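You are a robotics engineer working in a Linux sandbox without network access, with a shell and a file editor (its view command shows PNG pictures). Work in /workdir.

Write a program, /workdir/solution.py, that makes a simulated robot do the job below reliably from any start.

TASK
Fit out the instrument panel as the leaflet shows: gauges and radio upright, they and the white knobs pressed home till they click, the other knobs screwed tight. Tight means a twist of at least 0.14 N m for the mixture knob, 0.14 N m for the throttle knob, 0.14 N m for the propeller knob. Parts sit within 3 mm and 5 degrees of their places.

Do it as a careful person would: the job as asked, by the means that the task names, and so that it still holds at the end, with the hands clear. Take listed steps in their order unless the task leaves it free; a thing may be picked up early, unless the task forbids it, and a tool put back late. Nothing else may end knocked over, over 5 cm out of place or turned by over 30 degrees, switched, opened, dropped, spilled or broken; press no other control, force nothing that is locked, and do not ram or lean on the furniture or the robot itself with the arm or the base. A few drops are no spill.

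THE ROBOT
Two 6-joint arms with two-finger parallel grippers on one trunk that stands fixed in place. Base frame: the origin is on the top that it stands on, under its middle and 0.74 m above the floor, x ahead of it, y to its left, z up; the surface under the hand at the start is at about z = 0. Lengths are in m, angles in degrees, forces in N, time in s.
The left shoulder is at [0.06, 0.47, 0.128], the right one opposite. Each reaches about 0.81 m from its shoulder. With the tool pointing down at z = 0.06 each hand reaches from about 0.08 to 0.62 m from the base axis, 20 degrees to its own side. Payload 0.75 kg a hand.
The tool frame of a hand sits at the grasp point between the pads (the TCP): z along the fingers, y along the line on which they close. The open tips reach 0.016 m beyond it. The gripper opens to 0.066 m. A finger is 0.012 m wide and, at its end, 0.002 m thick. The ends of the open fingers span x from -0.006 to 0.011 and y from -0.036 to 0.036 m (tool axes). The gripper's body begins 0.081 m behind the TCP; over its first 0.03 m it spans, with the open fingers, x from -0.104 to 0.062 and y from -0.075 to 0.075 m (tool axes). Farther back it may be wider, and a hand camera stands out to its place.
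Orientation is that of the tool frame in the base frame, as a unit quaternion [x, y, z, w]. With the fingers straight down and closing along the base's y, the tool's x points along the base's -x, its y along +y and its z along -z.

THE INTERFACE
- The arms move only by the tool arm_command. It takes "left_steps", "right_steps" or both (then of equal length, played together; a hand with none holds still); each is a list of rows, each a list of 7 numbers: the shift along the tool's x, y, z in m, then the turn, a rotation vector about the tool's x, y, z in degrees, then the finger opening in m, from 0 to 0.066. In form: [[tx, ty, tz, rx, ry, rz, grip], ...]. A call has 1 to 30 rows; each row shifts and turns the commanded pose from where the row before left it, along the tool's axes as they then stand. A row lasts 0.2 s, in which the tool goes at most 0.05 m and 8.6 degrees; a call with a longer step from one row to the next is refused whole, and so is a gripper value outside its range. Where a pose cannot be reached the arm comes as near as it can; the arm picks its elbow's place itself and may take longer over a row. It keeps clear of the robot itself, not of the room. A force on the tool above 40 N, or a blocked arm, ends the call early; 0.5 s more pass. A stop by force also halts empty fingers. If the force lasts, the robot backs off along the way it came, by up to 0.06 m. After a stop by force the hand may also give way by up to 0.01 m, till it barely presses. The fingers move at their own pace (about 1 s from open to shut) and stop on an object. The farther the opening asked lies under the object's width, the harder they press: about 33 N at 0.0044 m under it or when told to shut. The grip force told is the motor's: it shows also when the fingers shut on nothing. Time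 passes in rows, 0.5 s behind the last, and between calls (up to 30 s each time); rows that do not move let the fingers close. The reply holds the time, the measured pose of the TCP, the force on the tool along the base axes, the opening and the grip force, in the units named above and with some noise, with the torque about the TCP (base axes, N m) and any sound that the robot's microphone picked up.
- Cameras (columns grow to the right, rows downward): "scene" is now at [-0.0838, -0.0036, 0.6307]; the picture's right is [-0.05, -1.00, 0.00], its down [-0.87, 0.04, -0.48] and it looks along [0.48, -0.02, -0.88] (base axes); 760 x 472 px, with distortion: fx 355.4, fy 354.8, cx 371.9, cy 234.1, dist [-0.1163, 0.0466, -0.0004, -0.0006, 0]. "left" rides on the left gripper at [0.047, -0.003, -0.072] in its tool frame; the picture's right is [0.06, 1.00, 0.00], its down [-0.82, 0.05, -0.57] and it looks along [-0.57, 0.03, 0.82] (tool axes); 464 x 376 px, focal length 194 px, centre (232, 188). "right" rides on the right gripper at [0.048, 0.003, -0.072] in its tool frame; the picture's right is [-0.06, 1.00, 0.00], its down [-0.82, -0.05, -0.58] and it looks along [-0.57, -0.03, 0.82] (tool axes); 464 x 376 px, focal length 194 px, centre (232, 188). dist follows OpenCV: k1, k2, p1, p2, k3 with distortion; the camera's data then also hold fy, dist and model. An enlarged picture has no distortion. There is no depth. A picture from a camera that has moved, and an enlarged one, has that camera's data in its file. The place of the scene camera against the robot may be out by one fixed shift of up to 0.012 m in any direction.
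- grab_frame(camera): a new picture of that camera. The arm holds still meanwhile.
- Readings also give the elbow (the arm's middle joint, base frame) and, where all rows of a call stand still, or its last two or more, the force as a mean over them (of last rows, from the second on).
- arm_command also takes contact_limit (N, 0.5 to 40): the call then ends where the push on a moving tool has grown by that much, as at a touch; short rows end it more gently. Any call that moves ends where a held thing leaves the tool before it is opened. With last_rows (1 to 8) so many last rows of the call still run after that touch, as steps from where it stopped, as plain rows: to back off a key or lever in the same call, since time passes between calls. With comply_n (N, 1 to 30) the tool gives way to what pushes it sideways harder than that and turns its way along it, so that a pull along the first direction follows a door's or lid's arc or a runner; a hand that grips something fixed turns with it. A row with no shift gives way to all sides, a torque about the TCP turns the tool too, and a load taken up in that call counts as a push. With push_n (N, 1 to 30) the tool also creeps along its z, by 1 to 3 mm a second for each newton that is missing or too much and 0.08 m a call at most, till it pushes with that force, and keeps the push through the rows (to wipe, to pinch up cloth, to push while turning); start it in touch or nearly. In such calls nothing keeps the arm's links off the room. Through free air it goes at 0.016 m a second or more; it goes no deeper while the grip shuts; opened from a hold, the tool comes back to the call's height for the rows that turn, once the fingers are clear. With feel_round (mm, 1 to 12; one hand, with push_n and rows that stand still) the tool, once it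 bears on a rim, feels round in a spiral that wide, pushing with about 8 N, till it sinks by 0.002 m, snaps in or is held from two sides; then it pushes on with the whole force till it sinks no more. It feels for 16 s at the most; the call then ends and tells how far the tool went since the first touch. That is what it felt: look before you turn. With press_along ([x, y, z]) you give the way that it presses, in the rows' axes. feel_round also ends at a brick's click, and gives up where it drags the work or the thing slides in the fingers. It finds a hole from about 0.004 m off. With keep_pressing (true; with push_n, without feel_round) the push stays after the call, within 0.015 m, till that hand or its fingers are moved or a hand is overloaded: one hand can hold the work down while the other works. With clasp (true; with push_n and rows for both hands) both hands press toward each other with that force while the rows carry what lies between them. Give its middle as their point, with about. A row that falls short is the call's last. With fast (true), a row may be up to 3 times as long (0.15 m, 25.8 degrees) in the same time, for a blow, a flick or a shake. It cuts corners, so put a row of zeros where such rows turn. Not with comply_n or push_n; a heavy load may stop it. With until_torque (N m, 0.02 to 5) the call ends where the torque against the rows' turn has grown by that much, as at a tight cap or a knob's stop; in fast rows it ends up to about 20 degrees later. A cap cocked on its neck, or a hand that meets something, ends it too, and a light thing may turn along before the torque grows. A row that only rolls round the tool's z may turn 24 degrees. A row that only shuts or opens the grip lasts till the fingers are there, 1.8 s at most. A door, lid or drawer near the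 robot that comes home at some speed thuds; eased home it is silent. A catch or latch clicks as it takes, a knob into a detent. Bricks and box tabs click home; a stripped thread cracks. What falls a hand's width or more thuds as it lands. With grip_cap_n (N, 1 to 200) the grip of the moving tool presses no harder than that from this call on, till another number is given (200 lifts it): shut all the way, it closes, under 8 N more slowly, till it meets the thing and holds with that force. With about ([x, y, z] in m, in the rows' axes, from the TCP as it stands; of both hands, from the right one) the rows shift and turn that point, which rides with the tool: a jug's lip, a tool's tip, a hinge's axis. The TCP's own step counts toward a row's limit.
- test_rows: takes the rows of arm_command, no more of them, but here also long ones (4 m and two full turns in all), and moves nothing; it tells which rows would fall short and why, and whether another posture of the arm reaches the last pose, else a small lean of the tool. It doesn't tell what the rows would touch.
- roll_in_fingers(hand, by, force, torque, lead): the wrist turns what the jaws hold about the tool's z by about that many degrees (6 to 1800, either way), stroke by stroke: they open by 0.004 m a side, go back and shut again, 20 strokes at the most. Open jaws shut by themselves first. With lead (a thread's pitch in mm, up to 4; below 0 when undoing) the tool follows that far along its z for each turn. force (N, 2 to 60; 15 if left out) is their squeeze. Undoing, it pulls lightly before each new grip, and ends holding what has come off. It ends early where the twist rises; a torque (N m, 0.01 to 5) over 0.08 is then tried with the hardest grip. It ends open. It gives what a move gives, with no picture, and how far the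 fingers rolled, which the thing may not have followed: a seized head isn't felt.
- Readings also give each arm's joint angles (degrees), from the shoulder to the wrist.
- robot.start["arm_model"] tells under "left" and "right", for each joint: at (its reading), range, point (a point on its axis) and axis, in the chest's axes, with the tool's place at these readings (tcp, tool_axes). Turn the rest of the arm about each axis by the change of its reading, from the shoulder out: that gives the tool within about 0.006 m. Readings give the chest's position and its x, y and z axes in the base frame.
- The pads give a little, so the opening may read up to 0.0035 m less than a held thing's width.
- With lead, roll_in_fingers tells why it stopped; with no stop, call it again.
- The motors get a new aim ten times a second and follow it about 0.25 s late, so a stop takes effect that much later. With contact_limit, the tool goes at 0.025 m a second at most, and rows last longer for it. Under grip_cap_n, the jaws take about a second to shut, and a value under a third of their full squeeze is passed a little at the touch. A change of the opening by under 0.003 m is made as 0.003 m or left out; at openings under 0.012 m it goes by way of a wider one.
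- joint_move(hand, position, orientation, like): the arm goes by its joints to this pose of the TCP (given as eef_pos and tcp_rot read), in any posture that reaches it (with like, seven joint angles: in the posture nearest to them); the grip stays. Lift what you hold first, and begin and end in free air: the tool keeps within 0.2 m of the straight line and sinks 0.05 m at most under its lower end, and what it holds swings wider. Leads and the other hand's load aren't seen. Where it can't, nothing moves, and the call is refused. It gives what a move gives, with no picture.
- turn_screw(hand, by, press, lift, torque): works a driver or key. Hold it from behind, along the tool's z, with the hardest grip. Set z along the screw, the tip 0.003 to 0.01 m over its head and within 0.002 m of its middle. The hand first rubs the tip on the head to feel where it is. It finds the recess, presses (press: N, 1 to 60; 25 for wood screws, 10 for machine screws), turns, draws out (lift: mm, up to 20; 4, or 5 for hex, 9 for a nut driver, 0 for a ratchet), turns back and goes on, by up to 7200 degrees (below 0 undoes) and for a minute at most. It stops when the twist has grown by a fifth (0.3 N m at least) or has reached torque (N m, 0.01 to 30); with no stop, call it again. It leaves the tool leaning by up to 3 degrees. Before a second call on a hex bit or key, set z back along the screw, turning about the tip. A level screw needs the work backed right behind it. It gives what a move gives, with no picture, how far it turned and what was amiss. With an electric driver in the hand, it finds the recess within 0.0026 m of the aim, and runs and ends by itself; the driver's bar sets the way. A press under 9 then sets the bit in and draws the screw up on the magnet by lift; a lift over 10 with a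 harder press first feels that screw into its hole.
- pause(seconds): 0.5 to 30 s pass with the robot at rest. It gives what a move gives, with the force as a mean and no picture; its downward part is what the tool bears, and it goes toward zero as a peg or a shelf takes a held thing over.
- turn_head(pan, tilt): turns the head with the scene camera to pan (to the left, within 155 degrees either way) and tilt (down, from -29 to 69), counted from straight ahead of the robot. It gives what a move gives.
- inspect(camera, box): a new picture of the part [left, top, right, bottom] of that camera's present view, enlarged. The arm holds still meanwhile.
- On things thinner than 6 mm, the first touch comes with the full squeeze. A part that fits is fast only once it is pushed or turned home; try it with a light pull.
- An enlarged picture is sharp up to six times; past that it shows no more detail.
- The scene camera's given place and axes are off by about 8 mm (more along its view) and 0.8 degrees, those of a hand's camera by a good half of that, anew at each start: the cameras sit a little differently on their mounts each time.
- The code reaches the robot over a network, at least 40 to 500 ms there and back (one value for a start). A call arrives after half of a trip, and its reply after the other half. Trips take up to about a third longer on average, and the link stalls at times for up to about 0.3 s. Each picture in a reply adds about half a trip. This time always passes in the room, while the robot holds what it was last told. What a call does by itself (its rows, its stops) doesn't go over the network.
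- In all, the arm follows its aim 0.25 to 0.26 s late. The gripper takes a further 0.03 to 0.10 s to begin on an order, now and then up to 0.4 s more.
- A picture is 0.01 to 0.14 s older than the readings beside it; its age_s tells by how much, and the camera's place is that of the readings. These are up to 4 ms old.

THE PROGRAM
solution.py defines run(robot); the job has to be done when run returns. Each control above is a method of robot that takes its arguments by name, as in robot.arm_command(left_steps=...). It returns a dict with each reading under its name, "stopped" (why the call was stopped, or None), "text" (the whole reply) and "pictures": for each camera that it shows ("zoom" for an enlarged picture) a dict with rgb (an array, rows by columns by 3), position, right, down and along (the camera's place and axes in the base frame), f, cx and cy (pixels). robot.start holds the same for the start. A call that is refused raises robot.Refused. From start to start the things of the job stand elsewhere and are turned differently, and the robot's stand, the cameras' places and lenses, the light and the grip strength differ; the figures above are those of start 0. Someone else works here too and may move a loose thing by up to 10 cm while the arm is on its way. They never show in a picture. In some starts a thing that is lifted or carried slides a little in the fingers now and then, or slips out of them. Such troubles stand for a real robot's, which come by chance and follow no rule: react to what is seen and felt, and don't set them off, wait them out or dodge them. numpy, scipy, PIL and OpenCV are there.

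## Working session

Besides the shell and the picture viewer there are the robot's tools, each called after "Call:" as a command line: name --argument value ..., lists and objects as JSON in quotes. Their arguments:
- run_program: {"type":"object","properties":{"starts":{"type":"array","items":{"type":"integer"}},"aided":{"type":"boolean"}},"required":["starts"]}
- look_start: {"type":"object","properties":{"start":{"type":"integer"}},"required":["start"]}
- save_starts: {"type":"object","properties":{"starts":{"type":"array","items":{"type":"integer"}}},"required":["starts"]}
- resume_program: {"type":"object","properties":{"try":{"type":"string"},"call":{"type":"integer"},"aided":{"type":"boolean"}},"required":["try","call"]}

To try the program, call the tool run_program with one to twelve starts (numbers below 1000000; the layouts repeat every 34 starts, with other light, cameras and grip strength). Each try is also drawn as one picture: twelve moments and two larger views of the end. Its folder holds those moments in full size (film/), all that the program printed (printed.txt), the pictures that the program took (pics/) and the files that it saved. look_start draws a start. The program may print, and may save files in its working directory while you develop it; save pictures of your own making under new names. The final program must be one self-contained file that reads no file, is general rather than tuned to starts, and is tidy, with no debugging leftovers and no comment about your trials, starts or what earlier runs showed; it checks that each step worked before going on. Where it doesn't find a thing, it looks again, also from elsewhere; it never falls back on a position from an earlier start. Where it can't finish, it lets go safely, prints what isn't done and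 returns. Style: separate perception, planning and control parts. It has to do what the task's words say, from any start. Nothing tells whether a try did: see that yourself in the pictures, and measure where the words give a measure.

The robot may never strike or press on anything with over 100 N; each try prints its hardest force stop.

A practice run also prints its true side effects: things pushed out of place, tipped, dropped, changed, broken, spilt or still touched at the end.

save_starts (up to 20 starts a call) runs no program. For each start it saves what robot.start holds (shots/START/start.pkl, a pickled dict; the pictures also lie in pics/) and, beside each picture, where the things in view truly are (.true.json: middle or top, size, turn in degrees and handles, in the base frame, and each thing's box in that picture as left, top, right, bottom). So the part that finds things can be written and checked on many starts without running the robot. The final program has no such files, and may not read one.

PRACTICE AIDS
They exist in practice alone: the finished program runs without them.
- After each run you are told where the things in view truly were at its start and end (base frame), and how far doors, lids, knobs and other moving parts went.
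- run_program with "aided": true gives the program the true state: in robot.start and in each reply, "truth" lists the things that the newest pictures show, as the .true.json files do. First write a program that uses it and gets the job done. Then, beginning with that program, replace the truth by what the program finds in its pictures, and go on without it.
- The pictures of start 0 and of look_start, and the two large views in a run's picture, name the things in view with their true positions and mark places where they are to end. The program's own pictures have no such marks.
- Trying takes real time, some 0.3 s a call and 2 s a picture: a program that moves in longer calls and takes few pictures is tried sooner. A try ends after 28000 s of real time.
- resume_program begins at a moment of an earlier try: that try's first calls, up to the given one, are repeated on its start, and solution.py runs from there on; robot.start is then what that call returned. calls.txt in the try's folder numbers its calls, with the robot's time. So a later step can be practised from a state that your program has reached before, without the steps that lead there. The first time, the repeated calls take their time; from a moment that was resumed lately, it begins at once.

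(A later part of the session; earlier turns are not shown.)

```bash
cd /workdir; ls; ls dev | head -100; wc -l solution.py src/*; cmp solution.py dev/final_c.py && echo same
```

```text
__pycache__
dev
pics
runs
shots
solution.py
src
start0
tmp
atlas.py
build.py
calscene.py
camerr.py
camerr_005_start0.pkl
camerr_006_start1.pkl
chk.py
common.py
dialposes.pkl
dials.py
drop.py
e1.py
e2.py
e3.py
e4.py
e5.py
e6.py
ed.py
ends.py
exp10.py
exp11.py
exp12.py
exp2.py
exp3.py
exp4.py
exp5.py
exp6.py
exp7.py
exp8.py
exp9.py
exp_self.py
expbase.py
explib.py
final_a.py
final_b.py
final_c.py
fing.py
fit1.py
fit2.py
fit3.py
kin0.py
lib.py
log.py
mkface.py
mkworld.py
mont.py
nudge.py
ov.py
pan1.py
pan2.py
panel_ortho.png
panels.pkl
radio_face.png
radio_fit.pkl
radio_fit2.pkl
rl.py
sab.py
scene_005_start0.pkl
scene_006_start1.pkl
src_023
src_026
src_027
src_030
src_035
src_040
t_ask.py
t_body.py
t_body2.py
t_c.py
t_cal.py
t_cal2.py
t_cal3.py
t_cal4.py
t_cal5.py
t_cal6.py
t_dims.py
t_ent.py
t_find.py
t_find2.py
t_foot.py
t_free.py
t_h.py
t_hit.py
t_kn.py
t_kn2.py
t_kn3.py
t_knob.py
t_leaf.py
t_list.py
t_mask.py
t_mv.py
t_nd.py
t_nd2.py
t_near.py
t_near2.py
t_near3.py
t_none.py
t_panel.py
t_plan.py
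t_plan2.py
  2407 solution.py
    15 src/00_head.py
    87 src/10_geometry.py
   305 src/20_sight.py
   421 src/30_things.py
   165 src/35_finding.py
    80 src/40_kinematics.py
    59 src/45_calibration.py
   301 src/50_planning.py
   197 src/60_arm.py
    30 src/65_head.py
   133 src/70_scout.py
   338 src/75_carry.py
    68 src/80_job.py
   182 src/90_sheet.py
  4788 total
same
```

```bash
cd /workdir; cat src/00_head.py src/10_geometry.py src/50_planning.py
```

```text
"""Fit out the instrument panel: six gauges, the radio, two white knobs and three screw knobs.

Perception finds the panel and the parts with the scene camera and measures them with the hand cameras.
Planning picks an arm, a grasp and a free path. Control moves the soft arms and seats each part.
"""
import base64
import contextlib
import itertools
import math
from dataclasses import dataclass, replace

import cv2
import numpy as np
from scipy.optimize import least_squares
from scipy.spatial.transform import Rotation
# ======================================================================================
# Geometry: poses are 4 x 4 matrices, lengths metres, angles degrees unless said otherwise
# ======================================================================================

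X, Y, Z = np.eye(3)


def pose(xyz=(0, 0, 0), rotvec=(0, 0, 0)):
    """Pose from a position and a rotation vector in radians."""
    result = np.eye(4)
    result[:3, :3] = cv2.Rodrigues(np.array(rotvec, float))[0]
    result[:3, 3] = xyz
    return result


def shift(x=0.0, y=0.0, z=0.0):
    return pose((x, y, z))


def turn(axis, degrees):
    return pose(rotvec=np.multiply(axis, math.radians(degrees)))


def inverse(frame):
    result = np.eye(4)
    result[:3, :3] = frame[:3, :3].T
    result[:3, 3] = -frame[:3, :3].T @ frame[:3, 3]
    return result


def placed(frame, points):
    """Points of a frame, expressed in the frame's parent."""
    return np.asarray(points, float) @ frame[:3, :3].T + frame[:3, 3]


def six(frame):
    """Position and rotation vector (radians) of a pose as one vector."""
    return np.r_[frame[:3, 3], Rotation.from_matrix(frame[:3, :3]).as_rotvec()]


def unit(vector):
    return np.asarray(vector, float) / max(np.linalg.norm(vector), 1e-12)


def wrapped(degrees):
    return (degrees + 180.0) % 360.0 - 180.0


def yaw_of(frame):
    return math.degrees(math.atan2(frame[1, 0], frame[0, 0]))


def angle_between(a, b):
    return math.degrees(math.acos(np.clip(unit(a) @ unit(b), -1, 1)))


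def lean_of(frame):
    """Angle between a frame's z axis and the vertical."""
    return angle_between(frame[:3, 2], Z)


def upright(xyz, yaw=0.0):
    return pose(xyz, (0, 0, math.radians(yaw)))


def swung(frame, z_axis):
    """The frame turned the shortest way about its origin until its z lies along z_axis."""
    result = turn(unit(np.cross(frame[:3, 2], z_axis)), angle_between(frame[:3, 2], z_axis)) @ frame
    result[:3, 3] = frame[:3, 3]
    return result


def gap(a, b):
    """Distance and angle between two poses."""
    difference = six(inverse(a) @ b)
    return np.linalg.norm(difference[:3]), math.degrees(np.linalg.norm(difference[3:]))


def between(start, end, step):
    """Poses on the straight way from start to end, at most step metres and 300 step degrees apart."""
    distance, angle = gap(start, end)
    change = six(inverse(start) @ end)
    count = 1 + int(max(distance, angle / 300) / step)
    return [start @ pose(change[:3] * k / count, change[3:] * k / count) for k in range(1, count + 1)]


FINGERS_DOWN = turn(Y, 180)
class Bench:
    """What stands on the table, as far as it is known."""

    # In the panel's frame: the far strip of the table with the other things on it, and the room round the table.
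    OUT_OF_BOUNDS = [box(2, 0.2, -0.06, 0.05, y=0.48), box(2, 0.2, -0.06, 1, y=0.57),
                     box(0.2, 2, -0.06, 1, x=0.9), box(0.2, 2, -0.06, 1, x=-0.9)]
    # Any loose thing may have been moved, so the hand crosses the table above all of them.
    CLUTTER = box(2, 2, 0, 0.035)

    def __init__(self, arms):
        self.panel = Panel()
        self.leaflet = []
        self.parts = kit()
        self.place_robot(arms)

    def place_robot(self, arms):
        """Set the robot's fixed parts where the arms' calibrations put them."""
        nominal = np.array([arm.kinematics.shoulder for arm in arms])
        shoulders = np.array([placed(arm.calibration.foot(), arm.kinematics.shoulder) for arm in arms])
        middle = shift(*(shoulders - nominal).mean(0)[:2])
        mast = Solid(middle @ turn(Y, -11) @ shift(z=0.22), (0.034, 0.034, 0.22), True)
        self.robot = [post(0.052, 0, 0.075).at(middle), mast]
        for x, y, z in shoulders:
            self.robot += [post(0.104, 0, 0.012, x, y), self.pillar((x, y, z)), box(0.14, 0.1, 0, 0.08, x - 0.13, y)]

    @staticmethod
    def pillar(shoulder):
        return post(0.086, 0, 0.16, *shoulder[:2])

    def set_leaflet(self, foot):
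        self.leaflet = [Solid(foot @ turn(Y, 29) @ shift(0.01, 0, 0.155), (0.012, 0.216, 0.158)),
                        box(0.19, 0.43, 0, 0.03, x=0.11).at(foot)]

    def seats(self, part):
        """Whether the part is known to sit in its place, fast or not."""
        if part.frame is None:
            return False
        off = inverse(self.panel.frame @ part.home) @ part.frame
        return (np.linalg.norm(off[:2, 3]) < 0.0035 and -0.005 < off[2, 3] < part.most_proud and lean_of(off) < 5
                and (len(part.SPINS) > 1 or abs(yaw_of(off)) < 5))

    def part_solids(self, without=None):
        return [solid for part in self.parts if part.frame is not None and part is not without
                for solid in part.solids()]

    def solids(self, without=None):
        return self.robot + self.panel.solids() + self.leaflet + self.part_solids(without)

    def obstacles(self, without=None):
        return self.solids(without) + [solid.at(self.panel.frame) for solid in self.OUT_OF_BOUNDS]


def clearance(arm, postures, opening, solids, load=np.zeros((0, 3)), strict=False):
    """The least room that the gripper, its load and the forearm keep from the solids.

    Fingertips need less; if strict, they too have no room where they touch.
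    """
    skin, open_skin = Hand.skin(opening), Hand.skin(Hand.OPEN)
    bulk = np.r_[np.minimum(-0.15 * skin[:, 2] - 0.004, 0.008), np.zeros(len(load)), [0.045] * 3, [0.035] * 3]
    clouds, as_read = [], []
    for q in postures:
        tool, (elbow, wrist, read) = arm.calibration.tool(q), arm.kinematics.chain(q)
        clouds.append(np.r_[placed(tool, np.r_[skin, load, [(0, 0, -0.15), (0, 0, -0.2)]]),
                            [wrist + (elbow - wrist) * t for t in (0.2, 0.4, 0.6, 0.8)]])
        as_read.append(placed(read, open_skin))
    clouds = np.array(clouds)
    low, high = clouds.min((0, 1)) - 0.08, clouds.max((0, 1)) + 0.08
    room = min(0.03, (clouds[..., 2] - bulk)[:, bulk > 0].min())
    # The robot keeps the gripper off its shoulder; it goes by its own readings, and reckons with open fingers.
    room = min(room, 4 * (Bench.pillar(arm.kinematics.shoulder).distance(np.array(as_read)).min() - 0.018))
    for solid in solids:
        if solid.distance(np.clip(solid.frame[:3, 3], low, high)) < max(solid.half):
            distances = solid.distance(clouds)
            room = min(room, (distances - bulk).min(), 4 * distances.min() if strict else room)
    return room


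def raised(arm, q, height):
    """The posture with the tool lifted to at least that height."""
    tool = arm.calibration.tool(q)
    if tool[2, 3] >= height:
        return q
    lifted = arm.calibration.joints(arm.calibration.lifted(tool, height - tool[2, 3]))
    lifted[5] = q[5] + wrapped(lifted[5] - q[5])
    return np.clip(lifted, *(arm.kinematics.limits + (5, -5)).T)


def drawn_in(arm, q):
    """The posture with the tool as high and turned as before, but near enough for the elbow to be well bent."""
    tool, twist = arm.kinematics.forward(q), q[5]
    inward = pose(0.01 * unit((arm.kinematics.shoulder - tool[:3, 3]) * (1, 1, 0)))
    while arm.kinematics.bend(q) < 45:
        tool = inward @ tool
        q = arm.kinematics.solve(tool)
    return np.r_[q[:5], twist]


def joint_line(arm, start, end):
    """Postures from start to end, a row apart."""
    knots = [arm.kinematics.forward(q) for q in np.linspace(start, end, 5)]
    distance, angle = np.sum([gap(a, b) for a, b in zip(knots, knots[1:])], 0)
    return list(np.linspace(start, end, 2 + int(max(distance / 0.036, angle / 7.4)))[1:])


def route(arm, goal, opening, solids, load):
    """Postures that lead to the goal: straight if that is free, else over the top; None if there is no way."""
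    at_ends = clearance(arm, [arm.q, goal], opening, solids, load)
    best = (max(-0.01, min(0.002, at_ends - 0.002)), None)
    for height in (0.0, 0.13, 0.17, 0.22, 0.3):
        stops = [arm.q, raised(arm, arm.q, height), raised(arm, goal, height), goal]
        if np.abs(goal - arm.q).max() > 30:
            stops[2:2] = [drawn_in(arm, stops[1] + (stops[2] - stops[1]) * share) for share in (0.2, 0.8)]
        path = [q for a, b in zip(stops, stops[1:]) if np.abs(a - b).max() > 1e-6 for q in joint_line(arm, a, b)]
        path = path or [goal]
        dense = [q for a, b in zip([arm.q, *path], path) for q in ((a + b) / 2, b)]
        room = clearance(arm, dense, opening, solids, load)
        if room > best[0]:
            best = (room, path)
        if room >= min(0.02, at_ends - 0.001):
            break
    return best[1]


def view_pose(arm, target, distance, yaw, tilt):
    """The tool's pose at which its camera has the target in clear view beyond the fingers."""
    tool = turn(Z, yaw) @ FINGERS_DOWN @ turn(Y, tilt)
    camera = tool @ arm.calibration.mount
    tool[:3, 3] = target - distance * unit(camera[:3, 2] - 0.3 * camera[:3, 1]) - camera[:3, 3]
    return tool


def panel_view(arm, bench, twist, tilt):
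    """The tool's pose for a view of the panel with the wrist so twisted and tilted, or None."""
    for aside in np.arange(0, 0.2, 0.02):
        target = bench.panel.frame[:3, 3] + math.copysign(aside, arm.kinematics.shoulder[1]) * Y
        tool = view_pose(arm, target, 0.19, arm.kinematics.bearing(target) + twist, tilt)
        q = arm.calibration.joints(tool)
        if arm.kinematics.ease(q) > 9 and clearance(arm, [q], Hand.OPEN, bench.obstacles()) > 0.02:
            return tool
    return None


def views_of(arms, target, solids):
    """Arms and tool poses for open views of a point: the steepest first, then slanting ones from all round."""
    views = []
    for arm, yaw, tilt in itertools.product(arms, range(0, 360, 30), (-20, 0, 20, 35)):
        tool = view_pose(arm, target, 0.25, yaw, tilt)
        q, eye = arm.calibration.joints(tool), placed(tool, arm.calibration.mount[:3, 3])
        if arm.kinematics.ease(q) > 3 and clearance(arm, [q], Hand.OPEN, solids) > 0.015:
            views.append((unit(eye - target), arm, tool))
    for wanted in (Z, Z + X, Z + Y, Z - Y, Z - X)[:len(views)]:
        yield views.pop(np.argmax([view[0] @ wanted for view in views]))[1:]


@dataclass
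class Leg:
    """One carry: an arm takes the part where it starts and lets go of it at the end, on the table or at home."""
    arm: "Arm"
    grasp: Grasp
    start: np.ndarray
    end: np.ndarray
    ends_home: bool
    merit: float


class Planner:
    """Chooses arm and grasp, and a place to set a part down where no single grasp serves."""

    LIFT = 0.06
    # The room wanted round the hand; the lesser figures eat into its margins, for a part that lies hemmed in.
    ROOMS = (0.003, -0.002, -0.008)
    GOOD = 20

    def __init__(self, bench, arms):
        self.bench, self.arms = bench, arms
        self.failures = []

    def avoid(self, arm, tool):
        """Think less of holds like this one from now on."""
        self.failures.append((arm, tool))

    def dislike(self, arm, tool):
        return 6 * sum(other is arm and np.less(gap(tool, failed), (0.02, 20)).all() for other, failed in self.failures)

    def rate(self, arm, grasp, part, frame, solids, is_home=False, least_room=ROOMS[0]):
        """How well an arm can hold a part at a pose (0: not at all), and the best of the poses that look like it."""
        options = []
        if np.linalg.norm(frame[:3, 3] - arm.kinematics.shoulder) < 0.76:
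            for spin in part.spins(frame, arm.kinematics.bearing(frame[:3, 3])):
                spun = frame @ turn(Z, spin)
                tool = spun @ grasp.frame
                stops = tool, shift(z=(part.entry + 0.008) * is_home) @ tool, arm.calibration.lifted(tool, self.LIFT)
                postures = [arm.calibration.joints(stop) for stop in stops]
                ease, twist = min(map(arm.kinematics.ease, postures)), arm.kinematics.sense * postures[0][5]
                if ease > 1:
                    dislike = self.dislike(arm, tool) + (part.awkwardness(twist) if is_home else 0.005 * abs(twist))
                    options.append((min(ease, 15) - dislike, postures, spun))
        best = (0.0, frame)
        for ease, postures, spun in sorted(options, key=lambda option: -option[0]):
            if best[0] > max(0, ease + 15.99):
                break
            room = clearance(arm, postures, grasp.opening, solids, strict=True)
            if room > least_room:
                best = max(best, (max(0.1, ease + 1000 * min(room, 0.016)), spun), key=lambda option: option[0])
        return best

    def holds(self, part, frame, grasps, solids, **options):
        """The arms and grasps that can hold the part at a pose, each with its merit and the pose as held."""
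        rated = [(arm, grasp, *self.rate(arm, grasp, part, frame, solids, **options))
                 for arm in self.arms for grasp in grasps]
        return [hold for hold in rated if hold[2] > 0]

    def best_leg(self, part, holds, end, solids, ends_home=False):
        legs = []
        for arm, grasp, merit, start in holds:
            end_merit, spun = self.rate(arm, grasp, part, end, solids, ends_home)
            if end_merit > 0:
                merit = 0.7 * min(merit, end_merit) + 0.3 * max(merit, end_merit)
                legs.append(Leg(arm, grasp, start, spun, ends_home, merit * (1 - abs(grasp.tilt) / 270)))
        return max(legs, key=lambda leg: leg.merit, default=None)

    def free_places(self, part, frame, rest, solids):
        """Poses on the table with room round the part, those on its way from a pose to its home first."""
        here, home = frame[:3, 3] * (1, 1, 0), (self.bench.panel.frame @ part.home)[:3, 3]
        spots = np.r_[[here], lattice(13, 25, 0.04).reshape(-1, 3) + (0.28, 0, 0)]
        outline = part.corners(rest) * (1, 1, 0) + 0.012 * Z
        outline = np.r_[outline, (outline + outline.mean(0)) / 2, [outline.mean(0)]]
        for spot in sorted(spots, key=lambda p: np.linalg.norm(p - here) + 0.7 * np.linalg.norm(p - home)):
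            for yaw in range(0, 360 // len(part.SPINS), 30):
                points = placed(upright(spot, yaw), outline)
                if all(solid.distance(points).min() > 0.022 for solid in solids):
                    yield upright(spot, yaw) @ rest

    def by_way_of_table(self, part, holds, rest, onward, solids, to_beat=0.0):
        """The best leg to a place on the table from which one of the onward holds can take the part."""
        if not holds or not onward:
            return None
        best, enough = (to_beat, None), min(self.GOOD + 4, 0.7 * max(hold[2] for hold in holds) + 6)
        for count, place in enumerate(self.free_places(part, part.frame, rest, solids)):
            leg = self.best_leg(part, holds, place, solids)
            if leg and leg.merit > best[0]:
                after = self.best_leg(part, onward, place, solids)
                if after and min(leg.merit, after.merit) > best[0]:
                    best = (min(leg.merit, after.merit), leg)
            if best[1] and best[0] > enough - count / 20 or to_beat and count > 200:
                break
        return best[1]

    def place_for(self, part, arm, grasp, frame):
        """The nearest place at which an arm can set down the part that it holds at a pose, or None."""
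        solids = self.bench.obstacles(part)
        for place in self.free_places(part, frame, part.rest(frame), solids):
            merit, spun = self.rate(arm, grasp, part, place, solids)
            if merit > 12:
                return spun
        return None

    def next_leg(self, part):
        """The leg that takes the part home, or one after which that is possible or much easier; else None."""
        solids = self.bench.obstacles(part)
        for room in self.ROOMS:
            holds = self.holds(part, part.frame, part.grasps(part.frame), solids, least_room=room)
            leg = self.leg_from(part, holds, solids)
            if leg:
                return leg
        return None

    def leg_from(self, part, holds, solids):
        home = self.bench.panel.frame @ part.home
        fitting = [grasp for grasp in part.grasps(home) if abs(grasp.tilt) <= part.MOST_TILT]
        at_home = self.holds(part, home, fitting, solids, is_home=True)
        if lean_of(part.frame) < 45:
            upright_enough = [hold for hold in holds if abs(hold[1].tilt) <= part.MOST_TILT]
            direct = self.best_leg(part, upright_enough, home, solids, True)
            if self.bench.seats(part) or direct and direct.merit > self.GOOD:
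                return direct
            to_beat = direct.merit + 4 if direct else 0
            return self.by_way_of_table(part, holds, part.standing, at_home, solids, to_beat) or direct
        righted = part.righted(part.frame)
        onward = at_home if righted is part.standing else self.righting_holds(part, righted)
        leg = self.by_way_of_table(part, [hold for hold in holds if hold[1].rights], righted, onward, solids)
        if leg and self.dislike(leg.arm, leg.start @ leg.grasp.frame) < 12:
            return leg
        moving, onward = [hold for hold in holds if not hold[1].rights], self.righting_holds(part, part.frame)
        return self.by_way_of_table(part, moving, part.rest(part.frame), onward, solids) or leg

    def righting_holds(self, part, frame):
        return [(arm, grasp, 100, None) for arm in self.arms for grasp in part.grasps(frame) if grasp.rights]

    def presser(self, part):
        """The arm and the tool's pose that press best on a fitted part: fingers upright, elbow well bent."""
        solids, face, options = self.bench.obstacles(part), (self.bench.panel.frame @ part.home)[:3, 3], []
        for arm, yaw, tilt in itertools.product(self.arms, range(0, 360, 30), (0, 12, 24)):
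            tool = pinch(face, yaw, tilt, 0).frame
            q = arm.calibration.joints(tool)
            if arm.kinematics.ease(q) > 1 and clearance(arm, [q], 0, solids) > 0:
                merit = min(arm.kinematics.bend(q), 70) - 1.5 * tilt - 0.05 * abs(q[5]) - self.dislike(arm, tool)
                options.append((merit, arm, tool))
        if not options:
            raise Trouble(f"no hand can press on the {part.name}")
        return max(options, key=lambda option: option[0])[1:]
```

```bash
cd /workdir; cat src/60_arm.py src/65_head.py src/70_scout.py
```

```text
# ======================================================================================
# Control: one soft arm
# ======================================================================================

class Trouble(Exception):
    """A step did not go as planned."""


class Arm:
    """Moves one arm in world poses. Friction makes each joint trail its aim, so the aim leads by as much."""

    STIFFNESS = np.radians([43, 265, 227, 10.4, 37, 10.4])
    # For fine moves: how far an aim must turn back before its joint does, and the least turn worth making.
    SLACK = np.array([0.25, 0, 0.6, 0, 0.35, 0.28])
    LEAST_TURN = np.array([0.025, np.inf, 0.12, np.inf, 0.07, 0.35])

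    def __init__(self, robot, hand):
        self.robot, self.hand = robot, hand
        self.kinematics = Kinematics(robot.start, hand)
        self.calibration = Calibration(self.kinematics, hand)
        self.heard = []
        self.note(robot.start)
        mounted = self.kinematics.forward(self.q) @ self.calibration.mount
        self.picture_shift = pose(mounted[:3, 3] - robot.start["pictures"][hand]["position"])
        self.aim = self.q.copy()
        self.grip = Hand.OPEN
        self.way = np.ones(6)
        self.learnt_lead = np.zeros((2, 6))

    def note(self, reply):
        read = pose(reply[self.hand + "_eef_pos"], Rotation.from_quat(reply[self.hand + "_tcp_rot"]).as_rotvec())
        self.q = self.kinematics.solve(read)
        self.opening = reply[self.hand + "_grip_width"]
        self.posture = list(reply[self.hand + "_joint angles"])
        self.stopped = reply.get("stopped") or ("too near itself" if "meet the robot's body" in reply["text"] else None)
        self.heard += [str(reply["heard"])] if "heard" in reply else []

    @property
    def tool(self):
        return self.calibration.tool(self.q)

    def solids(self):
        elbow, wrist, tool = self.kinematics.chain(self.q)
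        return [rod(0.065, self.kinematics.shoulder, elbow), rod(0.05, elbow, wrist), rod(0.1, wrist, tool[:3, 3])]

    def look(self, at=None):
        """A picture from the hand's camera; with points to look at, enlarged to them."""
        if at is None:
            picture = self.robot.grab_frame(camera=self.hand)["pictures"][self.hand]
        else:
            whole = Sight(self.robot.start["pictures"][self.hand], self.tool @ self.calibration.camera_on_tool())
            picture = enlarged(self.robot, self.hand, whole, at)
        self.q = self.kinematics.solve(self.picture_shift @ camera_pose(picture) @ inverse(self.calibration.mount))
        tool = self.tool
        fingers = [placed(tool, piece) for piece in Hand.fingers(self.opening)]
        return Sight(picture, tool @ self.calibration.camera_on_tool(), fingers)

    def lead(self, q, way):
        """Degrees by which the aim must lead each joint while it moves the given way."""
        reach = np.linalg.norm((self.kinematics.chain(q)[1] - self.kinematics.shoulder)[:2])
        rising = np.array([0.2, 0.85 - 2.2 * reach, 0.2, 0.15, 0.3, 0.2]) + self.learnt_lead[0]
        falling = np.array([-0.2, 0.15 - 5.6 * reach, -0.7, -0.15, -0.4, -0.25]) + self.learnt_lead[1]
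        return np.where(way > 0, rising, falling)

    def reset_aim(self):
        """Make the robot's aim known again, in free air."""
        aim = self.q + (self.lead(self.q, np.ones(6)) + self.lead(self.q, -np.ones(6))) / 2
        tool = self.kinematics.forward(aim)
        try:
            self.note(self.robot.joint_move(hand=self.hand, position=tool[:3, 3].tolist(), like=self.posture,
                                            orientation=Rotation.from_matrix(tool[:3, :3]).as_quat().tolist()))
            self.aim = aim
        except self.robot.Refused:
            print(f"The {self.hand} arm keeps its old aim")

    def command(self, rows, **options):
        try:
            self.note(self.robot.arm_command(**{self.hand + "_steps": rows}, **options))
        except self.robot.Refused as refusal:
            raise Trouble(f"a move of the {self.hand} arm was refused") from refusal

    def rows(self, start, end):
        """Rows that lead from one aim to the next, as few as the robot allows."""
        step = six(inverse(self.kinematics.forward(start)) @ self.kinematics.forward(end))
        if np.linalg.norm(step[:3]) < 0.048 and np.linalg.norm(step[3:]) < math.radians(8.4):
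            return [[*step[:3].tolist(), *np.degrees(step[3:]).tolist(), self.grip]]
        return self.rows(start, (start + end) / 2) + self.rows((start + end) / 2, end)

    def send(self, aims):
        """Run through joint aims. False if the robot stopped early."""
        rows = [row for start, end in zip([self.aim, *aims], aims) for row in self.rows(start, end)]
        for first in range(0, len(rows), 30):
            self.command(rows[first:first + 30])
            if self.stopped:
                break
        self.aim = self.q.copy() if self.stopped else aims[-1]
        return not self.stopped

    def follow(self, path, retries=4):
        """Move through joint postures, a row each.

        With the elbow nearly straight, the joints' friction alone can read as a force that stops the arm.
        """
        aims = []
        for before, q in zip([self.q, *path], path):
            self.way = np.where(np.abs(q - before) > 0.05, np.sign(q - before), self.way)
            aims.append(np.clip(q + self.lead(q, self.way), *(self.kinematics.limits + (2, -2)).T))
        moved = self.way * (path[-1] - self.q) > 1.0
        if not self.send(aims):
            if not retries or self.kinematics.bend(self.q) > 40:
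                return False
            return self.follow(path[np.abs(path - self.q).max(1).argmin():], retries - 1)
        surprise = np.clip(self.aim - self.q - self.lead(self.q, self.way), -0.5, 0.5) * moved
        self.learnt_lead[(self.way < 0).astype(int), np.arange(6)] += 0.3 * surprise
        return True

    def glide(self, goal, step=0.02):
        """Move the tool along a straight line."""
        frames = [self.calibration.lifted(frame, 0) for frame in between(self.tool, goal, step)[:-1]] + [goal]
        return self.follow([self.calibration.joints(frame) for frame in frames])

    def nudge(self, goal, point=(0, 0, 0)):
        """Make a short move with the joints that stick least, so that a point of the tool gets to its place."""
        def miss(q):
            tool = self.calibration.tool(q)
            return np.r_[(placed(goal, point) - placed(tool, point)) / (0.0003, 0.0003, 0.001),
                         np.degrees(six(goal @ inverse(tool))[3:]) / (2, 2, 0.3)]

        slopes = np.array([miss(self.q) - miss(self.q + 0.01 * axis) for axis in np.eye(6)]).T / 0.01
        change = np.full(6, 1e3)
        for _ in range(2):
            change = np.linalg.lstsq(slopes * (np.abs(change) > self.LEAST_TURN), miss(self.q), rcond=1e-9)[0]
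        way = np.where(np.abs(change) > 1e-6, np.sign(change), self.way)
        start, self.way = self.aim + self.SLACK * (way - self.way) / 2, way
        aims = np.linspace(start, start + change, 2 + int(gap(self.tool, goal)[0] / 0.004))[1:]
        return self.send([*aims, aims[-1]])

    def settle(self, goal, tolerance=0.001, tries=4, point=(0, 0, 0)):
        """Nudge till the point is that near its place, or three times that in height; gives the distance left."""
        for count in range(tries + 1):
            miss = placed(goal, point) - placed(self.tool, point)
            spin = math.degrees(six(goal @ inverse(self.tool))[5])
            if count == tries or np.linalg.norm(miss * (1, 1, 0.35)) < tolerance and abs(spin) < 0.7:
                return np.linalg.norm(miss)
            if not self.nudge(goal, point):
                raise Trouble(f"the {self.hand} hand has run into something")

    def set_grip(self, opening, **options):
        self.grip = float(min(opening, Hand.OPEN))
        self.command([[0.0] * 6 + [self.grip]] * 2, **options)

    def travel(self, goal, solids, load=np.zeros((0, 3))):
        """Move through free air to a pose; load is the corners of what is held, in the tool's frame."""
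        path = route(self, self.calibration.joints(goal), max(self.opening, self.grip), solids, load)
        if path is None:
            raise Trouble(f"the {self.hand} arm has no free way")
        if not self.follow(path):
            raise Trouble(f"the {self.hand} arm was stopped on its way")
        if gap(self.tool, goal)[0] > 0.012:
            self.reset_aim()
            self.glide(goal)

    def rise(self, height):
        return self.glide(self.calibration.lifted(self.tool, height))

    def press(self, q, force):
        """Press straight down from a posture with so many newtons."""
        torques = self.kinematics.torques(q, -force * Z)
        self.way = np.where(np.abs(torques) > 0.5, np.sign(torques), self.way)
        self.send([q + self.lead(q, self.way) * (np.abs(torques) > 0.5) + torques / self.STIFFNESS])

    def feel_round(self):
        """Let the robot seek the hole under what the hand holds."""
        self.command([[0.0] * 6 + [self.grip]] * 3, push_n=12, feel_round=4, press_along=(-self.tool[2, :3]).tolist())
        self.aim = self.q.copy()

    def relax(self):
        """Stop pushing against what the tool touches; a stop has done that already."""
        if not self.stopped:
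            self.send([self.q + self.lead(self.q, self.way) / 2])

    def twist(self, angle, step=23.0, **options):
        """Roll the tool about its z until its last joint stands at that angle. False if it stopped early."""
        before, by = self.q, angle - self.kinematics.sense * self.aim[5]
        count = math.ceil(abs(by) / step) or 1
        self.command([[0.0] * 5 + [by / count, self.grip]] * count, **options)
        self.way[5] = math.copysign(1, self.kinematics.sense * by)
        if self.stopped:
            self.aim = np.r_[before[:5], self.q[5]]
            self.way[1:3] = 1
        else:
            self.aim = np.r_[self.aim[:5], self.kinematics.sense * angle]
        return not self.stopped

    @property
    def twist_angle(self):
        return self.kinematics.sense * self.q[5]
class Head:
    """The scene camera, whose pose is put right by the panel's known height and size."""

    def __init__(self, robot):
        self.robot = robot
        self.error = np.eye(4)
        self.whole = None

    def sight(self, picture):
        return Sight(picture, camera_pose(picture) @ self.error)

    def face(self, pan, tilt=58):
        self.robot.turn_head(pan=pan, tilt=tilt)
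        self.whole = self.sight(self.robot.grab_frame(camera="scene")["pictures"]["scene"])
        return self.whole

    def look(self, at):
        return self.sight(enlarged(self.robot, "scene", self.whole, at))

    def level_by(self, panel_frame):
        """Correct the camera so that the panel, as it was seen, lies level at its height; gives that pose."""
        camera = self.whole.frame
        seen = inverse(camera) @ panel_frame
        true_panel = swung(panel_frame, Z)
        true_camera = true_panel @ inverse(seen)
        true_panel[:2, 3] += camera[:2, 3] - true_camera[:2, 3]
        true_panel[2, 3] = Panel.HEIGHT
        self.whole.frame = true_panel @ inverse(seen)
        self.error = self.error @ inverse(camera) @ self.whole.frame
        return true_panel
# ======================================================================================
# Control: looking round, handling the parts, and the job as a whole
# ======================================================================================

class Scout:
    """Takes the cameras where they can see, and keeps the bench's knowledge fresh."""

    PATCHES = [(np.array([x, y, 0.0]), (0.36, 0.5)) for x in (0.12, 0.47) for y in (-0.44, 0, 0.44)]

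    def __init__(self, robot, arms, bench):
        self.head, self.arms, self.bench = Head(robot), arms, bench
        bench.panel.frame = find_panel(self.head.sight(robot.start["pictures"]["scene"]))

    def park(self, but=None):
        for arm in self.arms:
            aside = shift(0.27, math.copysign(0.5, arm.kinematics.shoulder[1]), 0.3) @ FINGERS_DOWN
            if arm is not but and gap(arm.tool, aside)[0] > 0.05:
                arm.travel(aside, self.bench.obstacles() + [Bench.CLUTTER])

    def bring(self, arm, goal):
        """Take an empty hand to a pose, with the other arm out of the way."""
        self.park(but=arm)
        arm.travel(goal, self.bench.obstacles() + [Bench.CLUTTER])

    def find_fixtures(self):
        self.park()
        panel, spread = self.bench.panel, (0.01, 0.01, 0.015, 1, 1, 3)
        for pan in (0, 15, -15):
            whole = self.head.face(pan)
            panel.frame = find_panel(whole)
            fit = panel.measure([self.head.look(panel.solids()[0].corners(0.02))], panel.frame, 0.015, spread)
            if fit.agreeing >= 15:
                panel.frame = self.head.level_by(fit.frame)
                score, foot = find_leaflet(whole)
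                if score > 0.3:
                    self.bench.set_leaflet(foot)
                    return
        raise Trouble("the panel and the leaflet were not both found")

    def calibrate(self, arm):
        """Learn the arm's errors from views of the panel with the wrist in different postures."""
        panel, calibration, sights = self.bench.panel, arm.calibration, []
        for twist, tilt in ((0, 0), (90, -20), (90, 20), (-90, 20), (-90, -20), (45, 10), (-45, 10), (0, 20)):
            tool = panel_view(arm, self.bench, twist, tilt)
            if tool is not None and len(sights) < 5:
                with contextlib.suppress(Trouble):
                    self.bring(arm, tool)
                    sight, reach = arm.look(), 0.03 if sights else 0.05
                    fit = panel.measure([sight], panel.frame, reach, (0.015, 0.015, 0.008, 3, 3, 3))
                    if fit.agreeing >= 8 and fit.share > 0.7:
                        calibration.panel_views.append((arm.q, *calibration.weighed(sight, fit)))
                        calibration.learn(panel.frame)
                        sights.append(sight)
        if len(sights) < 3:
            raise Trouble(f"the {arm.hand} hand's camera does not see the panel")
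        for sight in sights:
            calibration.see_tips(sight, arm.opening)
        calibration.learn(panel.frame)

    def survey(self):
        """Find the loose parts anew with the scene camera."""
        self.park()
        self.head.face(0)
        views = [(self.head.look(box(*extent, 0, 0.05).at(pose(centre)).corners()), centre, extent)
                 for centre, extent in self.PATCHES]
        loose = [part for part in self.bench.parts if not self.bench.seats(part)]
        for part in loose:
            if part.frame is not None:
                part.frame, part.lost_at = None, part.frame[:3, 3]
        arms = [solid for arm in self.arms for solid in arm.solids()]
        for part in loose:
            part.frame = find_part(part, views, self.bench.solids() + arms)

    def search_panel(self, part):
        """Look for a part on the panel, in its place or beside it."""
        panel = self.bench.panel
        sight = self.head.look(panel.solids()[0].corners(0.04))
        others = self.bench.robot + self.bench.leaflet + [solid for arm in self.arms for solid in arm.solids()]
        others += [solid for like in self.bench.parts if isinstance(like, type(part)) and self.bench.seats(like)
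                   for solid in like.solids()]
        part.frame = find_part(part, [(sight, panel.frame[:3, 3], (0.3, 0.38))], others, [panel.frame @ part.home])

    def look_round(self, part):
        """Look for a part with the hands' cameras round the spot where it went missing; it may have tumbled."""
        if part.lost_at is None:
            return
        spot, part.lost_at, sights = part.lost_at * (1, 1, 0), None, []
        panel, solids = self.bench.panel, self.bench.solids()
        centres = spot + lattice(3, 3, 0.08).reshape(-1, 3)
        centres[:, 2] = 0.033 + Panel.HEIGHT * (panel.solids()[0].distance(centres + 0.01 * Z) < 0)
        views = views_of(self.arms, spot + 0.04 * Z, self.bench.obstacles() + [post(0.1, 0, 0.1, *spot[:2])])
        for arm, tool in itertools.islice(views, 5 if part.FACE_SIZE else 1):
            with contextlib.suppress(Trouble):
                self.bring(arm, tool)
                sights.append(arm.look(post(0.14, 0.02, 0.06, *spot[:2]).corners()))
                part.frame = find_askew(part, sights[-1], centres) if part.FACE_SIZE else None
                if part.frame is None:
                    part.frame = find_part(part, [(sights[-1], spot, (0.26, 0.26))], solids)
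                if part.frame is not None:
                    return
        if isinstance(part, Gauge):
            on_panel = spot + Panel.HEIGHT * Z, "black", panel.openings() + self.bench.part_solids()
            part.frame = find_tumbled(part, sights, [(spot, "any", solids), on_panel])

    def sweep(self, part):
        """Look for a part with the hands' cameras, first where the panel and the arms hide the table from the head."""
        panel = self.bench.panel.frame
        hidden = [placed(panel, (x, Panel.DEPTH / 2 + 0.03, -Panel.HEIGHT)) for x in (0.11, 0, -0.11)]
        hidden += [np.array([0.14, y, 0]) for y in (0.6, -0.6)]
        elsewhere = [np.array([x, panel[1, 3] + y, 0]) for y in (-0.44, -0.22, 0, 0.22, 0.44) for x in (0.1, 0.3, 0.5)]
        for target in [spot for spot in hidden if abs(spot[1] - panel[1, 3]) < 0.6] + elsewhere:
            for arm, tool in itertools.islice(views_of(self.arms, target, self.bench.obstacles()), 1):
                with contextlib.suppress(Trouble):
                    self.bring(arm, tool)
                    sight = arm.look()
                    for missing in self.bench.parts:
                        if missing.frame is None:
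                            missing.frame = find_part(missing, [(sight, target, (0.28, 0.28))], self.bench.solids())
            if part.frame is not None:
                return

    def locate(self, part):
        for search in (self.look_round, lambda _: self.survey(), self.search_panel, self.sweep):
            if part.frame is None:
                search(part)
        if part.frame is None:
            raise Trouble(f"the {part.name} is nowhere to be seen")

    def panel_seen_by(self, arm, load=()):
        """The panel's pose as this hand's camera has it from here, which cancels the arm's own error."""
        sight, panel = arm.look(), self.bench.panel
        sight.hide(self.bench.part_solids() + list(load))
        return panel.measure([sight], panel.frame, 0.002, (0.001,) * 3 + (0.15,) * 3).frame
```

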